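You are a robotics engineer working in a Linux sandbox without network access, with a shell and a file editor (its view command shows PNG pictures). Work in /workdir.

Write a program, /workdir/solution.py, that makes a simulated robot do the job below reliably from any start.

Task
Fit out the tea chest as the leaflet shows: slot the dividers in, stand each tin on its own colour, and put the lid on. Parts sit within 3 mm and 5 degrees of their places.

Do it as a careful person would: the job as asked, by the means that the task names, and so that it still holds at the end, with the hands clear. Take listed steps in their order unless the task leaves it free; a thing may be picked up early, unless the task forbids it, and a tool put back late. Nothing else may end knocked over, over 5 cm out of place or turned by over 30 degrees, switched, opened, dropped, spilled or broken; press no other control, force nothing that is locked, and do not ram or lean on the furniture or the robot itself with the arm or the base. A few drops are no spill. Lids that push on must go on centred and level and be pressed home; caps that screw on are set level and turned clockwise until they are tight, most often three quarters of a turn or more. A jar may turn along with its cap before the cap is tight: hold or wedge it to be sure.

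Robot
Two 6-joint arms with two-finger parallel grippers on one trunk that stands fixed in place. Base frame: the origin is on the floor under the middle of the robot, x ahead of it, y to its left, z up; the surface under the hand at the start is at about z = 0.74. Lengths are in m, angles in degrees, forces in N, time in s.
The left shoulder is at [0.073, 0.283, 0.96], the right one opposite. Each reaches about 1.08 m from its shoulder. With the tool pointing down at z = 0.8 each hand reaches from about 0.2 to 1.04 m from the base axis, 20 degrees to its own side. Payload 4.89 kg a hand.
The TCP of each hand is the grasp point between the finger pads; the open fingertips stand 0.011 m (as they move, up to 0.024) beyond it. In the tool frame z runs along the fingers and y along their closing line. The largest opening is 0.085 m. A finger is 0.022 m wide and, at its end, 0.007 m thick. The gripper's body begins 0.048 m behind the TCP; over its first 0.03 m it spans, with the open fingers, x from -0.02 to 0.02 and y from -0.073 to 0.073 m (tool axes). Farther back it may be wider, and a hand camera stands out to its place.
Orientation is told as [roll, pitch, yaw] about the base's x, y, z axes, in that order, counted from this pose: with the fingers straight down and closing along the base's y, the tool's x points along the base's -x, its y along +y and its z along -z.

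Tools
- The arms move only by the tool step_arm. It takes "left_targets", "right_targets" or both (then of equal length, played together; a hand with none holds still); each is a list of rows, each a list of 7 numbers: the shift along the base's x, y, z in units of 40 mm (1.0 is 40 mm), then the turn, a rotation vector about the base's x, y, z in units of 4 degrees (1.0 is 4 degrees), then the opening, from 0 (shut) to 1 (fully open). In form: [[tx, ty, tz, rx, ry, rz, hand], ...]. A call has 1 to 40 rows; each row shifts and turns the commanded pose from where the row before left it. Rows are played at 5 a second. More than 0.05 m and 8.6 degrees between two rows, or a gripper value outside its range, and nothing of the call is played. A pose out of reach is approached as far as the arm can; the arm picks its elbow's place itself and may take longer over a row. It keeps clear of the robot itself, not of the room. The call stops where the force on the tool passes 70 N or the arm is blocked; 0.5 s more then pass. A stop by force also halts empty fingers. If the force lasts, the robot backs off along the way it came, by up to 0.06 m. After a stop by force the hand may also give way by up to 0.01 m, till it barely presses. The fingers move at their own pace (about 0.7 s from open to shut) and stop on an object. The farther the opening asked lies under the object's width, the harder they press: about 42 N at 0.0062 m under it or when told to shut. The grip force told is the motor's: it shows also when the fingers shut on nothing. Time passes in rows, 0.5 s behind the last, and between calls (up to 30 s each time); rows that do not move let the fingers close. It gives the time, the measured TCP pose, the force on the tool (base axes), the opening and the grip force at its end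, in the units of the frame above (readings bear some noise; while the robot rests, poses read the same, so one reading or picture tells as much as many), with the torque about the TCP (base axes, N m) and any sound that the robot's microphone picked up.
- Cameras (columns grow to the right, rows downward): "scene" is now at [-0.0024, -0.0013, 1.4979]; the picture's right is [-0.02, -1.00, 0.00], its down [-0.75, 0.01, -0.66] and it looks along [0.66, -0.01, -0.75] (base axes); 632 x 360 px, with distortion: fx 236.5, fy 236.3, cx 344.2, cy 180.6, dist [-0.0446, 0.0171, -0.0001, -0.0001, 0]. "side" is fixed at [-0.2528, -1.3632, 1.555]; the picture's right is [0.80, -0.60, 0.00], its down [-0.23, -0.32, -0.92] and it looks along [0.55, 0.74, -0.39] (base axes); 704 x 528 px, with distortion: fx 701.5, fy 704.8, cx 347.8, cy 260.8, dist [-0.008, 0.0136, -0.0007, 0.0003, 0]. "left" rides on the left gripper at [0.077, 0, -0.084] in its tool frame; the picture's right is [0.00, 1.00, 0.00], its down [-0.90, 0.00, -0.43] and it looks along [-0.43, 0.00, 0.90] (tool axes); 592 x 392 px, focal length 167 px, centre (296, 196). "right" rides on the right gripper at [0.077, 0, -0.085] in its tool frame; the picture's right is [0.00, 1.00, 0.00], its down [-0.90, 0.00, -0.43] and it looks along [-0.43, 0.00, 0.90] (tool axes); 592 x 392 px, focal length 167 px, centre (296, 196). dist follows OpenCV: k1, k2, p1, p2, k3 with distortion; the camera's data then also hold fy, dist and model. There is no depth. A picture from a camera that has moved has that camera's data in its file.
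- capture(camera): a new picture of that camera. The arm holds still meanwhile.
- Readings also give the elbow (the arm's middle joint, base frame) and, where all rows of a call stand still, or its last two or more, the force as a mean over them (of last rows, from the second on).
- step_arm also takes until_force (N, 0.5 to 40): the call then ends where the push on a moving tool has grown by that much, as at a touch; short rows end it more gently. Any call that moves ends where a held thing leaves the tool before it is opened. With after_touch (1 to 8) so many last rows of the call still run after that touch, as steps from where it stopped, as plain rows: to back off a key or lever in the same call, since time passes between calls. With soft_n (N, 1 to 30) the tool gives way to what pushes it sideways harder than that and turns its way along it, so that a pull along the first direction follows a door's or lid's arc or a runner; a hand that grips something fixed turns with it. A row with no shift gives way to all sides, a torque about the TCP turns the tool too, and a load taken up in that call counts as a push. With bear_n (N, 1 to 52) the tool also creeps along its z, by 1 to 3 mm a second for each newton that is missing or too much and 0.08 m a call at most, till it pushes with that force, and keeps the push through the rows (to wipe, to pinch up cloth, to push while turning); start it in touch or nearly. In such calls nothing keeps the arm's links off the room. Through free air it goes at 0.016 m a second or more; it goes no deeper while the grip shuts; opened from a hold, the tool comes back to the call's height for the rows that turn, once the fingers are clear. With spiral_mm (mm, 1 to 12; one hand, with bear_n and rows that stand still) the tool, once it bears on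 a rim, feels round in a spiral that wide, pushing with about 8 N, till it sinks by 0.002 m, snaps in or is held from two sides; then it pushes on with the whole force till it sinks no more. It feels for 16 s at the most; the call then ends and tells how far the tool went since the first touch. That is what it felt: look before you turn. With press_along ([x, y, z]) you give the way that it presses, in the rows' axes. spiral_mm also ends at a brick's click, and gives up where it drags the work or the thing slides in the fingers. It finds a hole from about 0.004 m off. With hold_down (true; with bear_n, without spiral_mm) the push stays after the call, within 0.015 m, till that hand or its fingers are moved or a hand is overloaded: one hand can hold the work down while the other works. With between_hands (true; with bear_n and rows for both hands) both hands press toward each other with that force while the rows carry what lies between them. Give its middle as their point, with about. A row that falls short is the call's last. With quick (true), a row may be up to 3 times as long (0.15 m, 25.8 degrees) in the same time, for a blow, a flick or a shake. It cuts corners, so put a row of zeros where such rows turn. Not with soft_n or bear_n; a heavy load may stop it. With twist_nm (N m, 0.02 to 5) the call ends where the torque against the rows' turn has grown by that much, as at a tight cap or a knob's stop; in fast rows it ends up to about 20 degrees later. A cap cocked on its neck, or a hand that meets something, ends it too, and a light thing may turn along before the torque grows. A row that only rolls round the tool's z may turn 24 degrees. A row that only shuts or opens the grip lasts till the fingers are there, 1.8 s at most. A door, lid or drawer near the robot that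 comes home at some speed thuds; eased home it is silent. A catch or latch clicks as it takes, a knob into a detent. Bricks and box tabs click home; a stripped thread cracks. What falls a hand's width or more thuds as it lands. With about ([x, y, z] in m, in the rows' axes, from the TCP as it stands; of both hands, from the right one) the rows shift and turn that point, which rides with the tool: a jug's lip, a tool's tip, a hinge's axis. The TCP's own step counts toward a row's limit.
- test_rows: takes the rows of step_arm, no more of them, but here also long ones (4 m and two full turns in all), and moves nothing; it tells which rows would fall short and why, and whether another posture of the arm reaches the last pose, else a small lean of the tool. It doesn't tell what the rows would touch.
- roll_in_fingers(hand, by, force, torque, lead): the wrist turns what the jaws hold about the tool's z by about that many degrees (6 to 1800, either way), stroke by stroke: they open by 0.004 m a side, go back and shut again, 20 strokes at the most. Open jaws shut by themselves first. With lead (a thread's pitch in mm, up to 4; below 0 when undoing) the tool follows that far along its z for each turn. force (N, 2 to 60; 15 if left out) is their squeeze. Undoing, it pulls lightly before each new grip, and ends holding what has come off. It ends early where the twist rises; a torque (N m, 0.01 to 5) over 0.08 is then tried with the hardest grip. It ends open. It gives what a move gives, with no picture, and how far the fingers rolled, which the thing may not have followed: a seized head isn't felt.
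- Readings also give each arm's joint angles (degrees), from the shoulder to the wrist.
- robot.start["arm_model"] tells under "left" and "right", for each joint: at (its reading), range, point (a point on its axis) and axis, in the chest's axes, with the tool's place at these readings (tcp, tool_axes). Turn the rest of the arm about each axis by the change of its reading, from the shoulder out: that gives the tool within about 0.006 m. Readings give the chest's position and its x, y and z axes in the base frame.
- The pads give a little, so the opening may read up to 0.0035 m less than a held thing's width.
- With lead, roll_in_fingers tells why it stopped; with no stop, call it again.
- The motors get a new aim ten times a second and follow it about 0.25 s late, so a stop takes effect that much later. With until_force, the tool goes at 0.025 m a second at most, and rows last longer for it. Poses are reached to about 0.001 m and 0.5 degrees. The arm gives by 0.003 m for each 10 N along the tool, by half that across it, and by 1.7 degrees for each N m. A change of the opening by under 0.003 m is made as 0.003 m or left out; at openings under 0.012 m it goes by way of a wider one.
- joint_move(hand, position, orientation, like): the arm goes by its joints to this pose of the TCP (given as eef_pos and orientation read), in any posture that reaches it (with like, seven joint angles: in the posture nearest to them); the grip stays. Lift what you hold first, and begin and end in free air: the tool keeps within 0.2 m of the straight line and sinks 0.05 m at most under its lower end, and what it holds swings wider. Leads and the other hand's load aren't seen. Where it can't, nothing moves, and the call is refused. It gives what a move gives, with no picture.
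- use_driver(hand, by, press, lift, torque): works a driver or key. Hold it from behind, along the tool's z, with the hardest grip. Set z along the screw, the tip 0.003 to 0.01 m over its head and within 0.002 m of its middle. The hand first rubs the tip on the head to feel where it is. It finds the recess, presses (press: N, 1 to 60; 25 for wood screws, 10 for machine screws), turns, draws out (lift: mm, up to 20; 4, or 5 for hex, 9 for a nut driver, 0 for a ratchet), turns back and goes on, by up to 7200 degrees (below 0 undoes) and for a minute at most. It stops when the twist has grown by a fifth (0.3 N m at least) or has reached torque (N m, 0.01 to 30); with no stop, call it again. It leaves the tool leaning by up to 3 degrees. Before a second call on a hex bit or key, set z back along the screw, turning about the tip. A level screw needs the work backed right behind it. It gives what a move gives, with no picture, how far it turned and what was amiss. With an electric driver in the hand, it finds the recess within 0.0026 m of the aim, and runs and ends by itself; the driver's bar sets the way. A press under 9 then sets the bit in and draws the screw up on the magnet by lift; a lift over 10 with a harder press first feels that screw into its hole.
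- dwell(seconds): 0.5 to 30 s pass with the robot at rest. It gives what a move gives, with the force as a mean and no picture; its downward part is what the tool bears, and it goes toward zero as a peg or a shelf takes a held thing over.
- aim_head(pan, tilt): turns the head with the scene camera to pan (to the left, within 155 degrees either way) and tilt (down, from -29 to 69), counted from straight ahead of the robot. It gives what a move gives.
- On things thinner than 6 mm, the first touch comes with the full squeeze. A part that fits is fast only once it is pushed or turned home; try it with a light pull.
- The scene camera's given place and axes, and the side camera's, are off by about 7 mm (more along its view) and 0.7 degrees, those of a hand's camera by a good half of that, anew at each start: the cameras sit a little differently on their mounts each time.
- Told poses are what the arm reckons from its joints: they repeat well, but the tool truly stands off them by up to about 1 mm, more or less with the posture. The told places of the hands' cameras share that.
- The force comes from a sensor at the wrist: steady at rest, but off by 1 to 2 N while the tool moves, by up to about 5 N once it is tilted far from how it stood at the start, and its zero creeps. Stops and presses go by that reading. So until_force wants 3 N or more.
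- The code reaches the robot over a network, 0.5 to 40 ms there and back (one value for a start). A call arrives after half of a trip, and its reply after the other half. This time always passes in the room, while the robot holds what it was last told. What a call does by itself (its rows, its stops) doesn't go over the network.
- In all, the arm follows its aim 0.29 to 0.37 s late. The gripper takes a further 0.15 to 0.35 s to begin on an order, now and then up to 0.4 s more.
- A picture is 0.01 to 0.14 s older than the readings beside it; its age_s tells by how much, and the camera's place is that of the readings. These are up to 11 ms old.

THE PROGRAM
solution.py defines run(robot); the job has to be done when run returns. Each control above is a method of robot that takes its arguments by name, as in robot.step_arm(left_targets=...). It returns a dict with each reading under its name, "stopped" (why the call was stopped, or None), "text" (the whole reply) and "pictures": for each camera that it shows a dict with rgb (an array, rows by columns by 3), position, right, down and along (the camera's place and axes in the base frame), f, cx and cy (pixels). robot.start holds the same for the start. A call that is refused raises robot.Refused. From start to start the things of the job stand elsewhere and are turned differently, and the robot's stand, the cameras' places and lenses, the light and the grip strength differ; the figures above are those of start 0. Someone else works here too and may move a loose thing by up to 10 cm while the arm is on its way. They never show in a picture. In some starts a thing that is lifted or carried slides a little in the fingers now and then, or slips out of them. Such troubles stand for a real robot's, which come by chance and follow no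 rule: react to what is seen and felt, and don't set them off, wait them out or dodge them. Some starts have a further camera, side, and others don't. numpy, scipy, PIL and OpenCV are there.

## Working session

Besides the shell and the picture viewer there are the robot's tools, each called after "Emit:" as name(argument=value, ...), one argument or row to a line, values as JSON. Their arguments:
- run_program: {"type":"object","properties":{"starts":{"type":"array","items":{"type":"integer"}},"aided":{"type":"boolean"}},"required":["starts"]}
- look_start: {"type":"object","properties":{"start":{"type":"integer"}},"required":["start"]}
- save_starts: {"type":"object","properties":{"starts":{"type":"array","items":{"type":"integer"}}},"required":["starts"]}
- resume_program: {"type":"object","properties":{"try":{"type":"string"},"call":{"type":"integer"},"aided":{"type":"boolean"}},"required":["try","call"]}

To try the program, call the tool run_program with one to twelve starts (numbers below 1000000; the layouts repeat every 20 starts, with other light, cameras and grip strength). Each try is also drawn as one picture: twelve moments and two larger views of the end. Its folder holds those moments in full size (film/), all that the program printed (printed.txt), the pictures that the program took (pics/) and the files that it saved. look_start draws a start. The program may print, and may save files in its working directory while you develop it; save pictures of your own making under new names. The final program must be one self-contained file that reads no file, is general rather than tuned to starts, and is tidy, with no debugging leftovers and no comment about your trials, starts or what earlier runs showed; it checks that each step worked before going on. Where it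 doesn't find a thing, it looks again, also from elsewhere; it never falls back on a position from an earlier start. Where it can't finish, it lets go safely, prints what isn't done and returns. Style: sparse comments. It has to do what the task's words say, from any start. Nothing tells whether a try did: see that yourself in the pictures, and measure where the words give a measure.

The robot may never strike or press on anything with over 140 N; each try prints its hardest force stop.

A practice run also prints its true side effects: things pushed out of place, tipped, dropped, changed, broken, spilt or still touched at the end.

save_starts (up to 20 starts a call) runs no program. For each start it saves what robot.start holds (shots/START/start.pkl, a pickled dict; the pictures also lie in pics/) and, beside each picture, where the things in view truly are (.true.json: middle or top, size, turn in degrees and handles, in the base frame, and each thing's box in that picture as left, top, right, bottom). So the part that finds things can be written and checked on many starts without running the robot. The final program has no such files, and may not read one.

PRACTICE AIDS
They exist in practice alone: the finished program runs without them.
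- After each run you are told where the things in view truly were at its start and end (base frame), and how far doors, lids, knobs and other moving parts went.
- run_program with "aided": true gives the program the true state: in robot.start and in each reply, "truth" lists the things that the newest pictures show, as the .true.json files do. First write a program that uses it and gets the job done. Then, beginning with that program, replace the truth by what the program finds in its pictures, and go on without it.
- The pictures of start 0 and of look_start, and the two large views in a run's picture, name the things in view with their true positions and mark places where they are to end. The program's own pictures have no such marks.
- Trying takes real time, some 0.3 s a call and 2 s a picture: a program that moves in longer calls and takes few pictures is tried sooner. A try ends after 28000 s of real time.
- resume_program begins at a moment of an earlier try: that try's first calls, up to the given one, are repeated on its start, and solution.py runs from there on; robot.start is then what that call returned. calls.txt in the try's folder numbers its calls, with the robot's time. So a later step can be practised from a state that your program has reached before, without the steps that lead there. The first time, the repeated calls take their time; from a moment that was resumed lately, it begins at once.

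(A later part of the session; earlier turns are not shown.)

```bash
cd /workdir; cat src/g_arm.py; cat src/e_tins.py
```

```text
# ---------------------------------------------------------------- the arms

MAX_OPENING = 0.085
CAMERA = Pose(-0.077, 0, 0.084)
RESOLUTION = np.array([0.00045] * 3 + [0.3] * 3)


def tip_depth(opening):
    """How far the fingertips stand beyond the TCP."""
    return 0.024 - 0.013 * (opening / MAX_OPENING) ** 2.7


def eye_at(eye):
    """The pose of the hand that puts its camera at this pose."""
    return eye * ~CAMERA


class Setback(Trouble):
    """Something that another attempt may get past."""


class Slip(Setback):
    """What the hand held has left it."""


class Arm:
    def __init__(self, robot, side):
        self.robot, self.side = robot, side
        self.mount, self.gain, self.table = np.zeros(6), 1.0, TABLE_Z
        self.read(robot.start)
        self.aim, self.asked_opening = self.pose, MAX_OPENING
        self.load = self.taken_at = None
        self.lead = np.zeros(3)

    def read(self, reply):
        self.pose = Pose(*reply[self.side + "_eef_pos"], *reply[self.side + "_orientation"][::-1])
        self.opening = reply[self.side + "_width"]

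    def path(self, stops, stride):
        """Poses from the present aim through the stops, a row apart."""
        poses = [self.aim]
        for stop in stops:
            change = stop.values - poses[-1].values
            count = max(np.linalg.norm(change[:3]) / stride, np.linalg.norm(change[3:]) / min(stride * 500, 7.5), 1)
            poses += [Pose(*values) for values in np.linspace(poses[-1].values, stop.values, int(np.ceil(count)) + 1)[1:]]
        return poses

    def play(self, poses, **options):
        """Goes through the poses; tells why it was stopped, if it was."""
        for first in range(0, len(poses) - 1, 40):
            part = poses[first:first + 41]
            rows = [[*((b.place - a.place) / 0.04).tolist(),
                     *(Rotation.from_matrix(b.axes @ a.axes.T).as_rotvec(degrees=True) / 4).tolist(),
                     self.asked_opening / MAX_OPENING] for a, b in zip(part, part[1:])]
            reply = self.robot.step_arm(**{self.side + "_targets": rows}, **options)
            self.read(reply)
            stopped = reply["stopped"] or ""
            self.aim = self.pose if stopped else part[-1]
            if "row's line" in stopped:
                line = np.vstack([np.linspace(a.values, b.values, 20) for a, b in zip(part, part[1:])])
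                gaps = (line - self.pose.values) * [1, 1, 1, 0.001, 0.001, 0.001]
                self.aim = Pose(*line[np.linalg.norm(gaps, axis=1).argmin()])
            if self.load and ("left the tool" in stopped or self.opening < self.load / 2):
                self.load = None
                raise Slip(f"a part slipped out of the {self.side} hand")
            if stopped:
                return stopped
        return None

    def move(self, *stops, stride=0.03, rest=2):
        """Goes through the stops in free air. Resting at the last, it also makes up for any drift of the aim."""
        for _ in range(3):
            stopped = self.play(self.path(stops + stops[-1:] * rest, stride))
            if stopped and "left the tool" in stopped:
                continue
            if stopped:
                raise Setback(f"the {self.side} arm was stopped: {stopped}")
            miss = self.pose.values - self.aim.values
            miss[3] = wrap(miss[3])
            if np.linalg.norm(miss[:3]) > 0.006:
                self.aim = Pose(*self.aim.values + miss)
                raise Setback(f"the {self.side} arm fell short of its aim")
            if not rest:
                return
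            drift = miss - np.clip(miss, -RESOLUTION, RESOLUTION)
            self.aim, stops = Pose(*self.aim.values + drift), stops[-1:]
            if (np.abs(drift) < 0.6 * RESOLUTION).all():
                return

    def feel(self, *stops, force, stride=0.004):
        """Goes slowly through the stops until it meets this force; tells whether it did."""
        return bool(self.play(self.path(stops, stride), until_force=force))

    def travel(self, stop, height, stride=0.03):
        """Goes to a pose, crossing over at no less than this height."""
        stops = [stop]
        if stop.apart(self.aim) > 0.012 or abs(stop.yaw - self.aim.yaw) > 8:
            if stop.z < height:
                stops.insert(0, stop.but(z=height))
            if self.aim.z < height - 0.003:
                stops.insert(0, self.aim.but(z=height))
        self.move(*stops, stride=stride)

    def set_opening(self, opening):
        self.asked_opening, self.load = float(opening), None
        self.play([self.aim] * 4)

    def grip(self, width, tolerance):
        """Shuts the fingers; tells whether they hold something of this width, and opens them again if not."""
        before = self.asked_opening
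        self.set_opening(0)
        if abs(self.opening - width) > tolerance:
            self.set_opening(before)
            return False
        self.load, self.taken_at = self.opening, self.aim
        return True

    def look(self):
        picture = self.robot.capture(camera=self.side)["pictures"][self.side]
        return View(picture, self.mount, self.gain, self.opening)


# ---------------------------------------------------------------- the tins

TOP_RADIUS, TOP_EDGE = 0.0217, 0.055
GREY = np.array([1.14, 1.0, 0.86])
# The hue of each tin's top, and how far shade and glare may shift it.
HUES = {"camomile": (49, 18), "ginger": (27, 18), "rooibos": (8, 18), "assam": (219, 25),
        "sencha": (183, 30), "mint": (114, 45), "rose": (335, 70), "berry": (277, 50)}
NAME_SCALES = (0.77, 0.805)


def search_discs(view, near, half, step=0.00125):
    """The places of tins whose tops show round, on the level of a pose and around it, the clearest first."""
    points, rgb, valid = view.plan(near.raised(TIN_HEIGHT), half + TOP_RADIUS, step)
    dy, dx = np.gradient(np.log(cv2.GaussianBlur(rgb, (0, 0), 1) + 20), axis=(0, 1))
    slope = ((dx + 1j * dy) ** 2).sum(-1) * valid / ((dx ** 2 + dy ** 2).sum(-1) + 0.03 ** 2)
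    radius = TOP_RADIUS / step
    axis = np.arange(-round(radius) - 2, round(radius) + 3)
    offset = axis + 1j * axis[:, None]
    ring = np.exp(-0.5 * ((np.abs(offset) - radius) / 0.6) ** 2 + 2j * np.angle(offset))
    ring /= np.abs(ring).sum()
    score = sum(cv2.filter2D(part(slope).astype(np.float32), -1, part(ring).astype(np.float32),
                             borderType=cv2.BORDER_CONSTANT) for part in (np.real, np.imag))
    peaks = (score > 0.45) & (score >= cv2.dilate(score, (np.abs(offset) < 1.8 * radius).astype(np.uint8)))
    return [Pose(x, y, near.z) for x, y, _ in points[peaks][np.argsort(-score[peaks])]]


def teas_like(colour):
    """The teas whose tins may show this colour, each with how far it is off."""
    if colour is None:
        return {}
    hue, saturation, value = cv2.cvtColor(np.float32([[colour / GREY]]), cv2.COLOR_RGB2HSV)[0, 0]
    misses = {tea: abs(wrap(hue - usual)) / spread for tea, (usual, spread) in HUES.items() if saturation * value > 8}
    return {tea: miss for tea, miss in {**misses, "oolong": saturation * value / 28}.items() if miss < 1}


def top_colour(view, tin):
    return view.colour(tin.world(np.vstack([radius * circle(36) for radius in (0.015, 0.018)]) + UP * TIN_HEIGHT))


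def tin_model(pose):
    return edge_circle(TOP_RADIUS, TOP_EDGE), ()


def name_points(pose, scale=1.0, margin=0):
    x, y = np.meshgrid(np.arange(-45 - margin, 46 + margin), np.arange(-15 - margin, 16 + margin))
    return pose.world(np.dstack([x, y, 0 * x]) * 0.0005 * scale)


def lettering(view, points):
    grey = np.log(view.sample(view.project(points)).mean(-1) + 20)
    return grey - cv2.GaussianBlur(grey, (0, 0), 5)


def read_patches(views, chest):
    """The name printed on each patch, as a template for the same name on its tin."""
    names = {}
    for tea, (column, row, _) in TEAS.items():
        points = name_points(chest * Pose(*(PATCH_PITCH * (column, row)), FLOOR))
        shares = [view.sees(points[::5, ::5].reshape(-1, 3), chest_boxes(chest)).mean() for view in views]
        names[tea] = np.mean([lettering(view, points) for view, share in zip(views, shares) if share == max(shares)], 0)
    return names


def read_name(view, tin, name):
    """The tin's pose, turned as the name on its top runs, and how well that name matches."""
    def match(yaw, scale, detail=lambda image: image):
        seen = lettering(view, name_points(tin.but(yaw=yaw) * Pose(z=TIN_HEIGHT), scale, 4))
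        return float(cv2.matchTemplate(detail(seen), detail(name), cv2.TM_CCOEFF_NORMED).max())

    rough = max(range(0, 360, 5), key=lambda yaw: match(yaw, NAME_SCALES[1]))
    trials = [(rough + flip + change, scale) for flip in (0, 180) for change in range(-5, 6) for scale in NAME_SCALES]
    yaw, scale = max(trials, key=lambda trial: match(*trial) + match(*trial, lambda image: np.diff(image, axis=1)))
    return tin.but(yaw=wrap(yaw)), match(yaw, scale)


def identify(view, tin, names):
    """The tea that a tin's colour and name tell, the tin's pose with the name's turn, and how well the name matches."""
    misses = teas_like(top_colour(view, tin))
    readings = [(tea, *read_name(view, tin, names[tea])) for tea in misses]
    return max(readings, key=lambda reading: reading[2] - 0.25 * misses[reading[0]], default=(None, tin, 0.0))
```

```bash
cd /workdir; sed -n 1,420p src/h_job.py
```

```text
# ---------------------------------------------------------------- the job

CARRY, DIVIDER_CARRY = 0.078, 0.06
FINGER_HALF_WIDTH, FINGER_THICKNESS, TIP_THICKNESS = 0.011, 0.013, 0.007
WRIST = (0, 0, 0.242)
# The forearm passes left of the wrist, and a window sill stands out from the wall.
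WRIST_TO_WALL = 0.238
MAX_YAW = 125
TIN_OPENING, CELL_OPENING = 0.056, 0.052


def finger_room(hand, opening, tins):
    """The least gap between the fingers and the tins, seen from above."""
    if not tins:
        return 1.0
    level = np.abs(Pose(hand.x, hand.y, yaw=hand.yaw).local([tin.place for tin in tins]))
    along = np.maximum(level[:, 0] - FINGER_HALF_WIDTH - 0.0003 * abs(hand.pitch), 0)
    across = np.maximum(level[:, 1] - opening / 2 - FINGER_THICKNESS, 0)
    return np.hypot(along, across).min() - TIN_RADIUS


def agree(one, other, distance, angle):
    return one.apart(other) < distance and abs(wrap(one.yaw - other.yaw)) < angle


def turned_like(pose, other):
    """The pose, by half turns as near to the other's yaw as may be."""
    return pose.but(yaw=other.yaw + wrap(pose.yaw - other.yaw, 180))


class Job:
    def __init__(self, robot):
        self.robot = robot
        self.left, self.right = Arm(robot, "left"), Arm(robot, "right")
        self.arm, self.wall = self.left, None
        self.chest = self.lid = self.lid_rest = None
        self.names, self.tins = {}, {}
        self.slots, self.teas, self.closed = [], [], False

    # ------------------------------------------------------------ getting about

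    @property
    def table(self):
        return self.arm.table

    def park(self, arm):
        arm.asked_opening = MAX_OPENING
        y = 0.3 if arm is self.left else -0.33
        arm.travel(Pose(0.47, y, self.table + 0.27), self.table + 0.16)

    def work_with(self, arm):
        if arm is not self.arm:
            self.park(self.arm)
        self.arm, self.chest = arm, self.chest.but(z=arm.table)

    def look_from(self, eye):
        hand = eye_at(eye)
        if self.arm is self.left and self.wall:
            hand = hand.but(y=hand.y - max(hand.world(WRIST)[1] + WRIST_TO_WALL - self.wall, 0))
        self.arm.travel(hand, min(hand.z, self.table + 0.12))
        return self.arm.look()

    def withdraw(self):
        """Sets what the hand holds back where it was taken, and rises clear of everything."""
        arm = self.arm
        if arm.load:
            arm.travel(arm.taken_at.raised(0.05), arm.taken_at.z + CARRY, stride=0.02)
            arm.feel(arm.taken_at.raised(-0.01), force=6)
        if not arm.asked_opening:
            arm.set_opening(arm.opening + 0.01)
        arm.move(arm.aim.but(z=max(arm.aim.z, self.table + 0.14)), stride=0.02, rest=0)

    # ------------------------------------------------------------ the chest

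    def chest_box(self):
        return box(self.chest, *CHEST_HALF, RIM)

    def see_chest(self, view, others=(), slack=0.0):
        """Whether the view shows the chest; notes its pose, unless that has changed by less than the slack."""
        pose, support = fit_pose([view], chest_model(self.slots, self.teas, others), self.chest)
        log("chest", pose, support)
        if support > 0.6 and not agree(pose, self.chest, slack, slack * 500):
            self.chest = pose
        return support > 0.6

    def find_chest(self):
        tag("find chest")
        for dx, dy, height in ((-0.07, 0, 0.26), (-0.12, 0, 0.36), (0, 0.1, 0.32), (0, -0.1, 0.32)):
            view = self.look_from(Pose(self.chest.x + dx, self.chest.y + dy, self.table + height))
            pose, score = search_chest(view, self.chest, 0.16, self.teas)
            log("NOTE search chest", pose, score)
            if score > 0.6:
                self.chest = pose
                if self.see_chest(view):
                    return
        raise Setback("the chest isn't to be seen")

    def hover(self, place, load=lambda hand: (), slack=0.0):
        """Brings the hand to place(), a pose that follows the chest, and makes sure of the chest from there."""
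        for found in (False, True):
            self.arm.travel(place(), place().z, stride=0.025)
            view = self.arm.look()
            if self.see_chest(view, load(self.arm.pose), slack) or found:
                return view
            self.find_chest()

    def look_down_on_chest(self):
        return self.hover(lambda: eye_at(self.chest.but(yaw=wrap(self.chest.yaw, 90)) * Pose(-0.01, 0, 0.24)))

    def calibrate(self):
        """Finds how the hand's camera sits, from five views of the empty chest."""
        tag("calib")
        views, chests = [], []
        for back, height, yaw, pitch in ((0.06, 0.22, 0, 0), (0.06, 0.18, 70, 0), (0, 0.22, 0, 15),
                                         (0.06, 0.18, -70, 0), (0.11, 0.15, 0, -22)):
            view = self.look_from(self.chest.but(yaw=yaw) * Pose(-back, 0, height, pitch=pitch))
            view.remount(np.zeros(6))
            self.chest, score = search_chest(view, self.chest, 0.14)
            views.append(view)
            chests.append(fit_pose([view], chest_model(), self.chest, ("x", "y", "z", "yaw"))[0])
        mount, chest, support = calibrate(views, chests)
        log("mount", mount, chest, support)
        if support < 0.8:
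            raise Setback("the views of the chest don't agree")
        self.arm.mount, self.arm.gain, self.arm.table = mount, white_balance(views, chest), chest.z
        self.chest = chest
        self.names = self.names or read_patches(views, chest)

    # ------------------------------------------------------------ dividers

    def right_views(self):
        for x, dy, height in ((0.53, -0.25, 0.28), (0.63, -0.25, 0.3), (0.45, -0.1, 0.3), (0.55, -0.4, 0.3)):
            self.arm.asked_opening = MAX_OPENING
            eye = Pose(x, self.chest.y + dy, self.table + height)
            yield self.look_from(eye), Pose(x + 0.08, eye.y, self.table + TRAY_FLOOR)

    def see_lid(self, view, near, avoid=()):
        pose, score = search_lid(view, near, 0.2, avoid)
        pose, support = fit_pose([view], lid_model, pose)
        log("lid", pose, score, support)
        if score > 0.35 and support > 0.5:
            self.lid = pose
        return score > 0.35 and support > 0.5

    def find_divider(self, kind):
        tag("find divider", kind)
        for view, near in self.right_views():
            self.see_lid(view, near, [self.chest_box()])
            avoid = [self.chest_box()] + ([box(self.lid, *LID_HALF, LID_HEIGHT)] if self.lid else [])
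            pose, score = search_divider(view, kind, near, 0.2, avoid)
            log("search divider", pose, score)
            if score > 0.6:
                return fit_pose([view], divider_model(kind), pose, ("y", "yaw"), (3, 2))[0]
        raise Setback(f"no {kind} divider is to be seen")

    def measure_divider(self, kind, divider):
        """Looks at a standing divider from close above."""
        self.arm.asked_opening = 0.014
        for _ in range(3):
            self.arm.travel(divider.raised(0.075), self.table + 0.11)
            view = self.arm.look()
            divider, support = fit_pose([view], divider_model(kind), divider, ("y", "yaw"))
            divider, clearness = find_end(view, kind, divider)
            log("divider", divider, support, clearness)
            if support < 0.45 or clearness < 0.06:
                break
            if divider.apart(self.arm.pose) < 0.012:
                return divider
        raise Setback(f"the {kind} divider isn't where it was seen")

    def lid_side(self, divider):
        """1 or -1 if the lid is close to the divider's left or right, else 0."""
        if self.lid is None:
            return 0
        outline = divider.local(self.lid.world(edge_rectangle(0 * UP, LID_HALF, count=100, part=1)[:, :3]))
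        gap = min(outline[np.abs(outline[:, 0]) < 0.015, 1], key=abs, default=1.0)
        log("gap", gap)
        return np.sign(gap) if abs(gap) < 0.025 else 0

    def nudge_lid(self, divider, side):
        """Slides the lid aside with a fingertip, to make room for the finger next to the divider."""
        arm = self.arm
        arm.asked_opening = 0.004
        start = divider.but(z=self.lid.z + LID_HEIGHT - 0.004 + tip_depth(0.004))
        arm.move(start.raised(0.008))
        if not arm.feel(start, force=6):
            arm.feel(start * Pose(y=side * (0.0205 - 0.002 - TIP_THICKNESS)), force=8, stride=0.002)
        arm.move(start.raised(0.002), stride=0.004, rest=0)

    def take_divider(self, kind):
        """Returns the divider's pose in the hand."""
        arm, divider = self.arm, self.find_divider(kind)
        tag("divider pre", kind)
        divider = self.measure_divider(kind, divider)
        side = self.lid_side(divider)
        if side:
            self.nudge_lid(divider, side)
            divider = self.measure_divider(kind, divider)
            arm.set_opening(0.01)
        grasp = divider.raised(DIVIDER_HEIGHT + 0.004)
        aside = grasp * Pose(y=-side * 0.001)
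        arm.move(aside.raised(0.034))
        if arm.feel(aside.raised(0.012), grasp, force=8):
            raise Setback(f"the fingers met something beside the {kind} divider")
        if not arm.grip(DIVIDER_THICKNESS, 0.0025):
            raise Setback(f"the fingers missed the {kind} divider")
        held = ~arm.pose * divider
        arm.move(grasp.raised(0.02), stride=0.007, rest=0)
        return Pose(held.x, 0, held.z)

    def divider_at(self, slot, held, inward=0.0, height=0.0, pitch=0.0):
        """The hand's pose that has the divider's near lower corner so far from its home."""
        home, half = slot_pose(self.chest, slot), DIVIDER_LENGTH[slot[0]] / 2
        return home.but(yaw=wrap(home.yaw, 180)) * Pose(inward - half, 0, height, pitch=pitch) * Pose(half) * ~held

    def level_divider(self, slot, held):
        """Rests the divider on the chest's wall, which levels it in the fingers and tells how low it hangs."""
        arm, (kind, x, y, yaw) = self.arm, slot
        wall = min(((kind, *(side * np.sign([x, y]) * np.add(LINER_HALF, LIP_HALF) / 2), yaw) for side in (-1, 1)),
                   key=lambda wall: slot_pose(self.chest, wall).apart(arm.pose))
        tag("divider level", kind)
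        self.hover(lambda: self.divider_at(wall, held, height=DIVIDER_CARRY - FLOOR), lambda hand: [divider_box(hand * held, kind)])
        rest = self.divider_at(wall, held, height=RIM - FLOOR)
        if not arm.feel(rest.raised(-0.012), force=10, stride=0.003):
            raise Setback(f"the {kind} divider didn't come to rest on the chest's wall")
        log("hangs", rest.z - arm.pose.z)
        return held.raised(rest.z - arm.pose.z)

    def ease_home(self, home):
        """Jiggles a divider that has caught at a crossing; tells whether it is home."""
        arm = self.arm
        for x, y in ((-1, 0), (1, 0), (0, -1), (0, 1)):
            log("short of home", arm.pose.z - home.z)
            if not 0.0025 < arm.pose.z - home.z < 0.02:
                break
            aside = home * Pose(0.0012 * x, 0.0012 * y)
            arm.move(aside.but(z=arm.pose.z + 0.005), stride=0.004, rest=1)
            arm.feel(aside.raised(0.008), home.raised(-0.005), force=12, stride=0.002)
        return arm.pose.z - home.z <= 0.0025

    def insert_divider(self, slot, held):
        """The near end goes in first; the far end is then drawn back over the rim till it drops into its slot."""
        arm, kind, depth = self.arm, slot[0], RIM - FLOOR
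        for _ in range(3):
            held = self.level_divider(slot, held)
            tag("divider hover", kind)
            arm.move(arm.aim.raised(0.012), stride=0.008, rest=0)
            view = self.hover(lambda: self.divider_at(slot, held, -0.018, depth + 0.012),
                              lambda hand: [divider_box(hand * held, kind)], 0.0015)
            seen, clearness = find_end(view, kind, arm.pose * held, 0.014)
            log("in hand", ~arm.pose * seen, held, clearness)
            if clearness > 0.06:
                held = ~arm.pose * seen
            arm.move(self.divider_at(slot, held, 0.0015, depth + 0.005, -3), stride=0.012)
            way = ((0.0015, depth - 0.005, -3), (0.0015, depth - 0.005, -1), (-0.0005, depth - 0.0052, -0.7),
                   (-0.002, depth - 0.0055, -0.5), (0, depth - 0.008), (0, depth - 0.018), (0, -0.005))
            arm.feel(*(self.divider_at(slot, held, *stop) for stop in way), force=12, stride=0.0015)
            if self.ease_home(self.divider_at(slot, held)):
                arm.set_opening(0.014)
                arm.move(arm.aim.but(z=self.table + 0.11), rest=0)
                return
            log("NOTE divider not home")
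            arm.move(arm.aim.but(z=self.table + DIVIDER_CARRY - held.z), stride=0.005)
        raise Setback(f"the {kind} divider doesn't go into its slots")

    def slot_is_filled(self, slot):
        tag("divider check", slot[0])
        for turn in (45, -45):
            view = self.look_from(self.chest.but(yaw=wrap(self.chest.yaw, 90) + turn) * Pose(-0.09, 0, 0.19))
            home = slot_pose(self.chest, slot)
            pose, support = fit_pose([view], divider_model(slot[0], True), home, ("y", "yaw"), (3, 2))
            log("slot", slot, ~home * pose, support)
            if support > 0.5 and agree(pose, home, 0.0025, 2):
                return True
        return False

    def fit_divider(self, slot):
        self.insert_divider(slot, self.take_divider(slot[0]))
        if not self.slot_is_filled(slot):
            raise Setback(f"the {slot[0]} divider doesn't show in its slots")
        self.slots.append(slot)

    # ------------------------------------------------------------ tins

    def note_tins(self, view, near, half):
        """Notes the tins that a view shows outside the chest."""
        for tin in search_discs(view, near.but(z=self.table + 0.003), half):
            if outside(tin.place, [self.chest_box()]):
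                tea, tin, match = identify(view, tin, self.names)
                if tea not in self.teas and match > (0.65 if tea in self.tins else 0.45):
                    self.tins[tea] = tin

    def survey_tins(self, tea):
        tag("tin survey")
        self.arm.asked_opening = MAX_OPENING
        for x, y, height in ((0.58, 0.26, 0.36), (0.68, 0.26, 0.3), (0.46, 0.2, 0.3), (0.55, 0, 0.36)):
            eye = Pose(x, self.chest.y + y, self.table + height)
            self.note_tins(self.look_from(eye), eye.but(x=x + 0.05), 0.3)
            if tea in self.tins:
                return
        raise Setback(f"the {tea} tin isn't to be seen")

    def see_tin(self, view, tea, near, half):
        """The pose of this tea's tin, if the view shows it standing near there."""
        for tin in search_discs(view, near, half) + [near]:
            if tea in teas_like(top_colour(view, tin)):
                tin, support = fit_pose([view], tin_model, tin, ("x", "y"), (3, 2, 2))
                read, tin, match = identify(view, tin, self.names)
                log("tin", tea, read, tin, support, match)
                if read == tea and support > 0.5 and match > 0.75:
                    return tin
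        return None

    def find_tin(self, tea):
        """The tin's pose and a view from straight above it."""
        if tea not in self.tins:
            self.survey_tins(tea)
        tin = self.tins[tea]
        tag("tin first", tea)
        self.arm.asked_opening = TIN_OPENING
        for _ in range(3):
            view, near = self.look_from(tin.but(yaw=-90).raised(0.205)), tin
            self.note_tins(view, near, 0.13)
            self.tins.pop(tea, None)
            tin = self.see_tin(view, tea, near, 0.11)
            if tin is None:
                break
            if tin.apart(near) < 0.015:
                return tin, view
        raise Setback(f"the {tea} tin isn't where it was seen")

    def plan_grip(self, tea, tin):
        """The hand's pose at the tin and its turn on the way to the cell, with room for the fingers and the forearm."""
        cell = cell_pose(self.chest, tea)
        placed = [cell_pose(self.chest, other) for other in self.teas]
        others = placed + [pose for pose in self.tins.values() if pose.apart(tin) > 0.04]
        best, best_cost = None, np.inf
        for pitch in (0, 6, -6, 12, -12, 18, -18, 25, -25):
            for yaw in range(-MAX_YAW, MAX_YAW + 1, 5):
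                grasp = Pose(tin.x, tin.y, tin.z + TIN_HEIGHT + 0.005 + 0.00015 * abs(pitch), yaw, pitch)
                cost = abs(pitch) * 3 + abs(yaw) / 4 + 5e4 * max(0.005 - finger_room(grasp, TIN_OPENING, others), 0)
                if grasp.world(WRIST)[1] > self.wall - WRIST_TO_WALL:
                    continue
                for left_over in (0, 20, -20, 45, -45, 90, -90):
                    if cost + 10 * abs(left_over) >= best_cost:
                        break
                    release = cell.but(yaw=wrap(yaw + cell.yaw - tin.yaw + left_over), pitch=pitch)
                    total = cost + 10 * abs(left_over) + abs(release.yaw) / 4
                    total += 2e5 * max(0.003 - finger_room(release, CELL_OPENING, placed), 0)
                    if abs(release.yaw) <= MAX_YAW and total < best_cost:
                        best, best_cost = (grasp, release.yaw - yaw), total
        if best is None:
            raise Trouble(f"the {tea} tin stands too near the wall")
        log("grip", *best, best_cost)
        return best

    def grip_tin(self, tea, grasp):
        self.arm.move(grasp.raised(0.026), rest=1)
        if self.arm.feel(grasp, force=6):
            raise Setback(f"the fingers met something beside the {tea} tin")
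        if not self.arm.grip(2 * TIN_RADIUS - 0.001, 0.004):
            raise Setback(f"the fingers missed the {tea} tin")

    def release_tin(self, tea, release):
        """Lowers the held tin to the floor of its cell and lets go; returns the hand's pose there."""
        arm = self.arm
        arm.feel(release.raised(0.002), force=5, stride=0.005)
        if arm.pose.z - release.z > 0.02:
            raise Setback(f"the {tea} tin doesn't go into its cell")
        arm.move(release.but(z=arm.pose.z + 0.001))
        arm.feel(arm.aim.raised(-0.012), force=4, stride=0.002)
        log("short of home", arm.pose.z - release.z)
        released = arm.pose.but(z=release.z)
        arm.set_opening(CELL_OPENING)
        arm.move(arm.aim.raised(0.03), stride=0.015, rest=0)
        return released

    def move_tin(self, tea):
        """Takes the tin from where it stands to its cell; returns the pose in which the hand let go."""
        arm, (tin, above) = self.arm, self.find_tin(tea)
        grasp, spin = self.plan_grip(tea, tin)
        tag("tin pre", tea)
        arm.travel(grasp.raised(0.032), self.table + 0.105)
        view = arm.look()
        again = self.see_tin(view, tea, tin, 0.11)
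        if again is None or not agree(again, tin, 0.006, 5):
            if again:
                self.tins[tea] = again
            raise Setback(f"the {tea} tin has been moved")
        grip = ~tin * grasp
        tin, support = fit_pose([above, view], tin_model, tin, ("x", "y", "z"), (3, 2, 2))
        log("tin joint", tin, support)
        self.grip_tin(tea, tin * grip)
        held = (~arm.pose * tin).but(y=0)
        turn = tin.yaw + spin - self.chest.yaw

        def release():
            return Pose(*arm.lead) * cell_pose(self.chest, tea) * Pose(yaw=turn) * ~held

        tag("tin hover", tea)
        self.hover(lambda: release().raised(CARRY - FLOOR), lambda hand: tin_boxes(hand * held), 0.002)
        arm.move(release().raised(0.066))
        return self.release_tin(tea, release())

    def stand_tin(self, tea):
        """Stands the tin in its cell, then takes it again just as it was let go till it is in the middle."""
        self.teas = [other for other in self.teas if other != tea]
        hand = self.move_tin(tea)
        self.teas.append(tea)
        for limit, trust in ((0.0016, 0.4), (0.0016, 0), (0.002, 0), (0.0024, 0)):
            tag("tin check", tea)
            view, cell = self.look_down_on_chest(), cell_pose(self.chest, tea)
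            tin = self.see_tin(view, tea, cell, 0.012)
            log("check", tea, tin and (~cell * tin).but(yaw=wrap(tin.yaw - cell.yaw)))
            if tin and agree(tin, cell, 0.0035, 2):
                self.arm.lead += trust * (cell.place - tin.place)
            if tin and agree(tin, cell, limit, limit * 1600):
                return
            if tin is None or not agree(tin, cell, 0.005, 10):
                break
```

```bash
cd /workdir; sed -n 421,900p src/h_job.py; cat src/z_dev.py src/zz_drop.py
```

```text
            self.arm.travel(hand.raised(0.03), self.table + 0.105)
            self.grip_tin(tea, hand)
            held = ~self.arm.pose * tin.but(yaw=cell.yaw + wrap(tin.yaw - cell.yaw))
            self.arm.move(hand.raised(0.004), stride=0.004, rest=0)
            hand = self.release_tin(tea, cell * ~held)
        self.tins[tea] = tin or cell
        raise Setback(f"the {tea} tin isn't in the middle of its cell")

    def misplaced_tins(self):
        tag("tin audit")
        view, misplaced = self.look_down_on_chest(), []
        for tea in TEAS:
            cell = cell_pose(self.chest, tea)
            tin = self.see_tin(view, tea, cell, 0.012)
            log("audit", tea, tin and (~cell * tin).but(yaw=wrap(tin.yaw - cell.yaw)))
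            if tin is None or not agree(tin, cell, 0.0026, 4.5):
                self.tins[tea] = tin or cell
                misplaced.append(tea)
        return misplaced

    # ------------------------------------------------------------ the lid

    def find_lid(self):
        """Notes the lid's pose, be it on its tray or on the chest; returns a view from above it."""
        tag("find lid")
        for view, near in self.right_views():
            rough, score = best_of([search_lid(view, near, 0.2, [self.chest_box()]),
                                    search_lid(view, self.chest.raised(RIM), 0.2)])
            log("rough lid", rough, score)
            if score < 0.25:
                continue
            view = self.look_from(Pose(rough.x - 0.05, rough.y, rough.z + 0.26))
            guesses = [search_lid(view, rough.but(z=self.table + level), 0.05)[0] for level in (TRAY_FLOOR, 0.025, 0.045)]
            lid, support = measure_lid([view], guesses + [guess * Pose(yaw=90) for guess in guesses])
            log("lid", lid, support)
            if support > 0.7:
                self.lid = lid
                return view
        raise Setback("the lid isn't to be seen")

    def take_lid(self, above, goal):
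        """Takes the lid by its knob, with the wrist's turn toward the goal shared out; returns its pose in the hand."""
        arm = self.arm
        grip = Pose(z=KNOB_TOP + 0.003, yaw=-wrap(goal.yaw - self.lid.yaw, 180) / 2 - self.lid.yaw)
        arm.asked_opening = 0.05
        tag("lid pre")
        arm.travel((self.lid * grip).raised(0.035), self.table + 0.15)
        lid, support = measure_lid([above, arm.look()], [self.lid])
        log("lid", lid, support)
        if support < 0.65:
            raise Setback("the lid has been moved")
        arm.move(lid * grip.raised(0.026), rest=1)
        if arm.feel(lid * grip, force=6):
            raise Setback("the fingers met something beside the knob")
        if not arm.grip(0.023, 0.006):
            raise Setback("the fingers missed the knob")
        held = ~arm.pose * lid
        arm.move(arm.aim.raised(0.02), stride=0.007, rest=0)
        return held

    def lower_lid(self, hand, force):
        arm = self.arm
        arm.move(hand.raised(0.035), stride=0.01)
        arm.feel(hand.raised(-0.01), force=force, stride=0.003)
        log("short of home", arm.pose.z - hand.z)
        arm.set_opening(0.05)
        arm.move(arm.aim.raised(0.04), stride=0.015, rest=0)

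    def lid_is_home(self):
        """Presses on the knob, whose height tells whether the lid is down all round."""
        arm, seat = self.arm, turned_like(self.chest, self.lid).raised(SHOULDER)
        log("check lid", ~seat * self.lid)
        if not agree(self.lid, seat, 0.003, 2):
            return False
        knob = Pose(self.lid.x, self.lid.y, seat.z + KNOB_TOP + tip_depth(0))
        arm.asked_opening = 0.004
        arm.move(knob.raised(0.025))
        arm.feel(knob.raised(-0.008), force=15, stride=0.003)
        high = arm.pose.z - knob.z
        log("NOTE knob", high)
        arm.move(knob.raised(0.05), rest=0)
        return abs(high) < 0.0025

    def put_lid_on(self):
        arm, above = self.arm, self.find_lid()
        self.lid_rest = self.lid_rest or self.lid
        held = self.take_lid(above, self.chest)

        def seat():
            return turned_like(self.chest, arm.pose * held).raised(SHOULDER)

        tag("lid hover")
        for _ in range(3):
            view = self.hover(lambda: seat().but(z=self.table + CARRY) * ~held, lambda hand: lid_walls(hand * held), 0.003)
            expected = arm.pose * held
            lid, support = measure_lid([view], [expected * Pose(yaw=turn) for turn in (0, -12, 12)])
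            log("in hand", ~expected * lid, support)
            if support < 0.6:
                raise Setback("the lid isn't to be seen in the hand")
            held = ~arm.pose * lid
            if agree(lid, expected, 0.003, 2):
                break
        self.lower_lid(seat() * ~held, 20)
        tag("lid check")
        view = self.look_from(Pose(self.chest.x - 0.06, self.chest.y, self.table + 0.26))
        self.lid, support = measure_lid([view], [self.chest.raised(SHOULDER)])
        if support < 0.7 or not self.lid_is_home():
            raise Setback("the lid doesn't sit home")

    def close_chest(self):
        """After a mishap, the lid is laid back where it lay, so that the tins can be seen to first."""
        if self.lid_rest:
            above = self.find_lid()
            if self.lid_is_home():
                return
            if self.lid.apart(self.lid_rest) > 0.05:
                held = self.take_lid(above, self.lid_rest)
                hand = turned_like(self.lid_rest, self.arm.pose * held) * ~held
                self.arm.travel(hand.raised(0.04), self.table + CARRY + 0.02 - held.z, stride=0.02)
                self.lower_lid(hand, 6)
            self.stand_tins([])
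        self.look_down_on_chest()
        self.put_lid_on()

    # ------------------------------------------------------------ all of it

    def attempt(self, step, *arguments):
        for _ in range(5):
            try:
                return step(*arguments)
            except Setback as setback:
                log("SETBACK", setback)
                last = setback
                self.withdraw()
                if isinstance(setback, Slip):
                    tag("slip")
                    self.arm.asked_opening = MAX_OPENING
                    self.arm.move(self.arm.aim.but(z=self.table + 0.2))
                    self.arm.look()
        raise Trouble(last)

    def get_ready(self):
        self.chest = search_chest(View(self.robot.start["pictures"]["scene"]), Pose(0.62, 0, self.table), 0.3)[0]
        self.left.move(self.left.aim.but(y=min(self.left.aim.y, 0.3)), rest=0)
        self.park(self.right)
        self.attempt(self.calibrate)
        self.wall, clearness = search_wall(self.look_from(Pose(0.55, 0.3, self.table + 0.33)), self.table)
        log("wall", self.wall, clearness)
        self.work_with(self.right)
        self.attempt(self.calibrate)

    def stand_tins(self, misplaced):
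        self.attempt(self.look_down_on_chest)
        for _ in range(3):
            for tea in misplaced:
                self.attempt(self.stand_tin, tea)
            misplaced = self.attempt(self.misplaced_tins)
            if not misplaced:
                return
        self.teas = [tea for tea in self.teas if tea not in misplaced]
        raise Trouble("not all tins stay in their places")

    def run(self):
        self.get_ready()
        for slot in SLOTS:
            self.attempt(self.fit_divider, slot)
        self.work_with(self.left)
        self.stand_tins(list(TEAS))
        self.work_with(self.right)
        self.attempt(self.close_chest)
        self.closed = True
        self.park(self.right)

    def give_up(self, reason):
        left_over = [f"a {slot[0]} divider" for slot in SLOTS if slot not in self.slots]
        left_over += [f"the {tea} tin" for tea in TEAS if tea not in self.teas] + ["the lid"] * (not self.closed)
        print(f"Stopped: {reason}. Not in place: {', '.join(left_over) or 'nothing'}.")
        try:
            self.withdraw()
            self.park(self.arm)
        except (Trouble, self.robot.Refused) as trouble:
            print(f"The hand isn't clear: {trouble}.")


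def run(robot):
    job = Job(robot)
    try:
        job.run()
    except (Trouble, robot.Refused) as trouble:
        job.give_up(trouble)


# ======================= practice only =======================
import pickle as _pickle, traceback as _tb, time as _time
np.set_printoptions(precision=4, suppress=True, linewidth=200)
Pose.__repr__ = lambda p: "<%.1f %.1f %.1f | %.1f %.1f %.1f>" % (*(p.place * 1000), *p.values[3:])
_S = dict(views=[], n=0, truth={}, t=0, last=None, tag=('calib',), out=[], multi={})
def _p(*a):
    _S['out'].append(' '.join(str(x) for x in a))
def log(*a):
    _p(f"[{_S['n']} {_S['t']:.0f}s]", *[round(float(x), 4) if isinstance(x, (float, np.floating)) else x for x in a])
def tag(*a):
    _S['tag'] = a
def truth(name):
    ts = [t for k, v in _S['multi'].items() if k.startswith(name) or k.endswith(name) for t in v]
    return [Pose(*t['centre'][:2], t['foot_top_z'][0], t['yaw']) for t in ts]
class _Spy:
    def __init__(s, r): s._r, s.start, s.Refused = r, r.start, r.Refused; s._truth(r.start)
    def _truth(s, o):
        ts = o.get('truth') or []
        for k in {t['name'] for t in ts}:
            _S['multi'][k] = [t for t in ts if t['name'] == k]
        for t in ts:
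            k = t['name']; v = (t['centre'], t['yaw'], t['tilt'])
            olds = _S['truth'].setdefault(k, [])
            if any(np.linalg.norm(np.subtract(old[0], v[0])) < 0.0018 and abs(old[1] - v[1]) < 2 for old in olds): continue
            if _S['n']: _p('      TRUTH', k, v)
            if 'divider' not in k: olds.clear()
            olds.append(v)
        if ts: _S['last'] = ts
    def __getattr__(s, name):
        def call(**kw):
            o = getattr(s._r, name)(**kw); _S['n'] += 1; _S['t'] = o.get('time_s', _S['t'])
            if name == 'step_arm':
                h = 'left' if 'left_targets' in kw else 'right'
                known = ('time_s', 'left_', 'right_', 'chest', 'head', 'stops so far', 'left joints allow', 'right joints allow')
                extra = [l[:230].replace('the force on the tool changed by as much as was asked; the commanded pose now lies on the row\'s line, as far along as the tool got', 'TOUCH') for l in o['text'].split('\n') if not l.startswith(known)]
                _p(f"   {_S['n']} {h[0]} {len(kw[h+'_targets'])}r", o[h+'_eef_pos'], o[h+'_orientation'], 'w', o[h+'_width'], o[h+'_gripper_force'], 'F', o[h+'_wrist_force'], o[h+'_wrist_torque'], *extra)
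            s._truth(o)
            return o
        return call
_look = Arm.look
def _look2(self):
    v = _look(self)
    name = f"w{_S['n']:03d}_{self.side[0]}.png"
    cv2.imwrite(name, v.picture['rgb'][..., ::-1])
    _S['views'].append(dict(n=_S['n'], file=name, side=self.side, picture={k: x for k, x in v.picture.items() if k != 'rgb'}, mount=self.mount, gain=self.gain, opening=self.opening, pose=self.pose.values, truth=_S['last'], tag=_S['tag']))
    return v
Arm.look = _look2
_run = run
def run(robot):
    t0 = _time.process_time()
    try: _run(_Spy(robot))
    except Exception: _p(_tb.format_exc()); print(_tb.format_exc().strip().split('\n')[-1][:150])
    finally:
        _pickle.dump(_S['views'], open('views.pkl', 'wb'))
        open('log.txt', 'w').write('\n'.join(_S['out']) + '\n')
        print('END calls', _S['n'], 'cpu', round(_time.process_time() - t0))
_play = Arm.play
def _play2(self, poses, **k):
    r = _play(self, poses, **k)
    d = (self.pose.values - self.aim.values) * [1000, 1000, 1000, 1, 1, 1]; d[3] = wrap(d[3])
    for i in range(len(_S['out']) - 1, -1, -1):
        if _S['out'][i].startswith(f"   {_S['n']} "): _S['out'][i] += ' ERR ' + ' '.join('%.1f' % a for a in d); break
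    return r
Arm.play = _play2

def _inhand(arm):
    best = None
    for t in _S['last'] or []:
        if any(w in t['name'] for w in ('tin', 'divider', 'lid')):
            p = ~arm.pose * Pose(*t['centre'], t['yaw'])
            if np.linalg.norm(p.place) < 0.07 and (best is None or np.linalg.norm(p.place) < np.linalg.norm(best[0].place)): best = p, t
    return best
_play3 = Arm.play
def _play4(self, poses, **k):
    r = _play3(self, poses, **k)
    if self.asked_opening == 0:
        b = _inhand(self)
        _p('        HELD', b and (b[1]['name'], b[0], 'tilt', b[1]['tilt']))
    return r
Arm.play = _play4

# ======================= practice only: made-up drops =======================
_D = dict(rng=None, left=None, plan=None, done={})
_grip0 = Arm.grip
def _grip1(self, width, tolerance):
    ok = _grip0(self, width, tolerance)
    key = _D.get('key')
    if ok and key is not None and _D['plan'](key) and not _D['done'].get(key):
        _D['done'][key] = True
        _D['left'] = _D['rng'].uniform(0.5, 10) if _D['rng'].random() < 0.75 else _D['rng'].uniform(10, 30)
        log('NOTE drop planned', key, _D['left'])
    return ok
Arm.grip = _grip1
class _Dropper:
    def __init__(s, r): s._r, s.start, s.Refused = r, r.start, r.Refused
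    def __getattr__(s, name):
        def call(**kw):
            if name == 'step_arm' and _D['left'] is not None:
                h = 'left' if 'left_targets' in kw else 'right'
                rows = [list(r) for r in kw[h + '_targets']]
                if rows[0][6] > 0: _D['left'] = None
                elif _D['left'] < len(rows) + 2.5:
                    k = min(int(_D['left']), len(rows)); _D['left'] = None
                    rows = (rows + [[0] * 7 for _ in range(4)])[:min(k + 3, 40)]
                    for r in rows[k:]: r[6] = (_D['w'] + 0.007) / 0.085
                    kw[h + '_targets'] = rows
                    o = dict(getattr(s._r, name)(**kw)); o['stopped'] = 'the held thing left the tool'
                    return o
                else: _D['left'] -= len(rows) + 2.5
            o = getattr(s._r, name)(**kw)
            if name == 'step_arm': _D['w'] = o[('left' if 'left_targets' in kw else 'right') + '_width']
            return o
        return call
_run2 = run
def run(robot):
    _D['rng'] = np.random.default_rng(int(abs(robot.start['left_eef_pos'][0]) * 1e4 + robot.start['pictures']['scene']['rgb'].mean() * 100) + SEED)
    _run2(_Dropper(robot))
_attempt0 = Job.attempt
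def _attempt1(self, step, *a):
    if step.__name__ in ('fit_divider', 'stand_tin', 'close_chest'): _D['key'] = (step.__name__, *a)
    return _attempt0(self, step, *a)
Job.attempt = _attempt1
```

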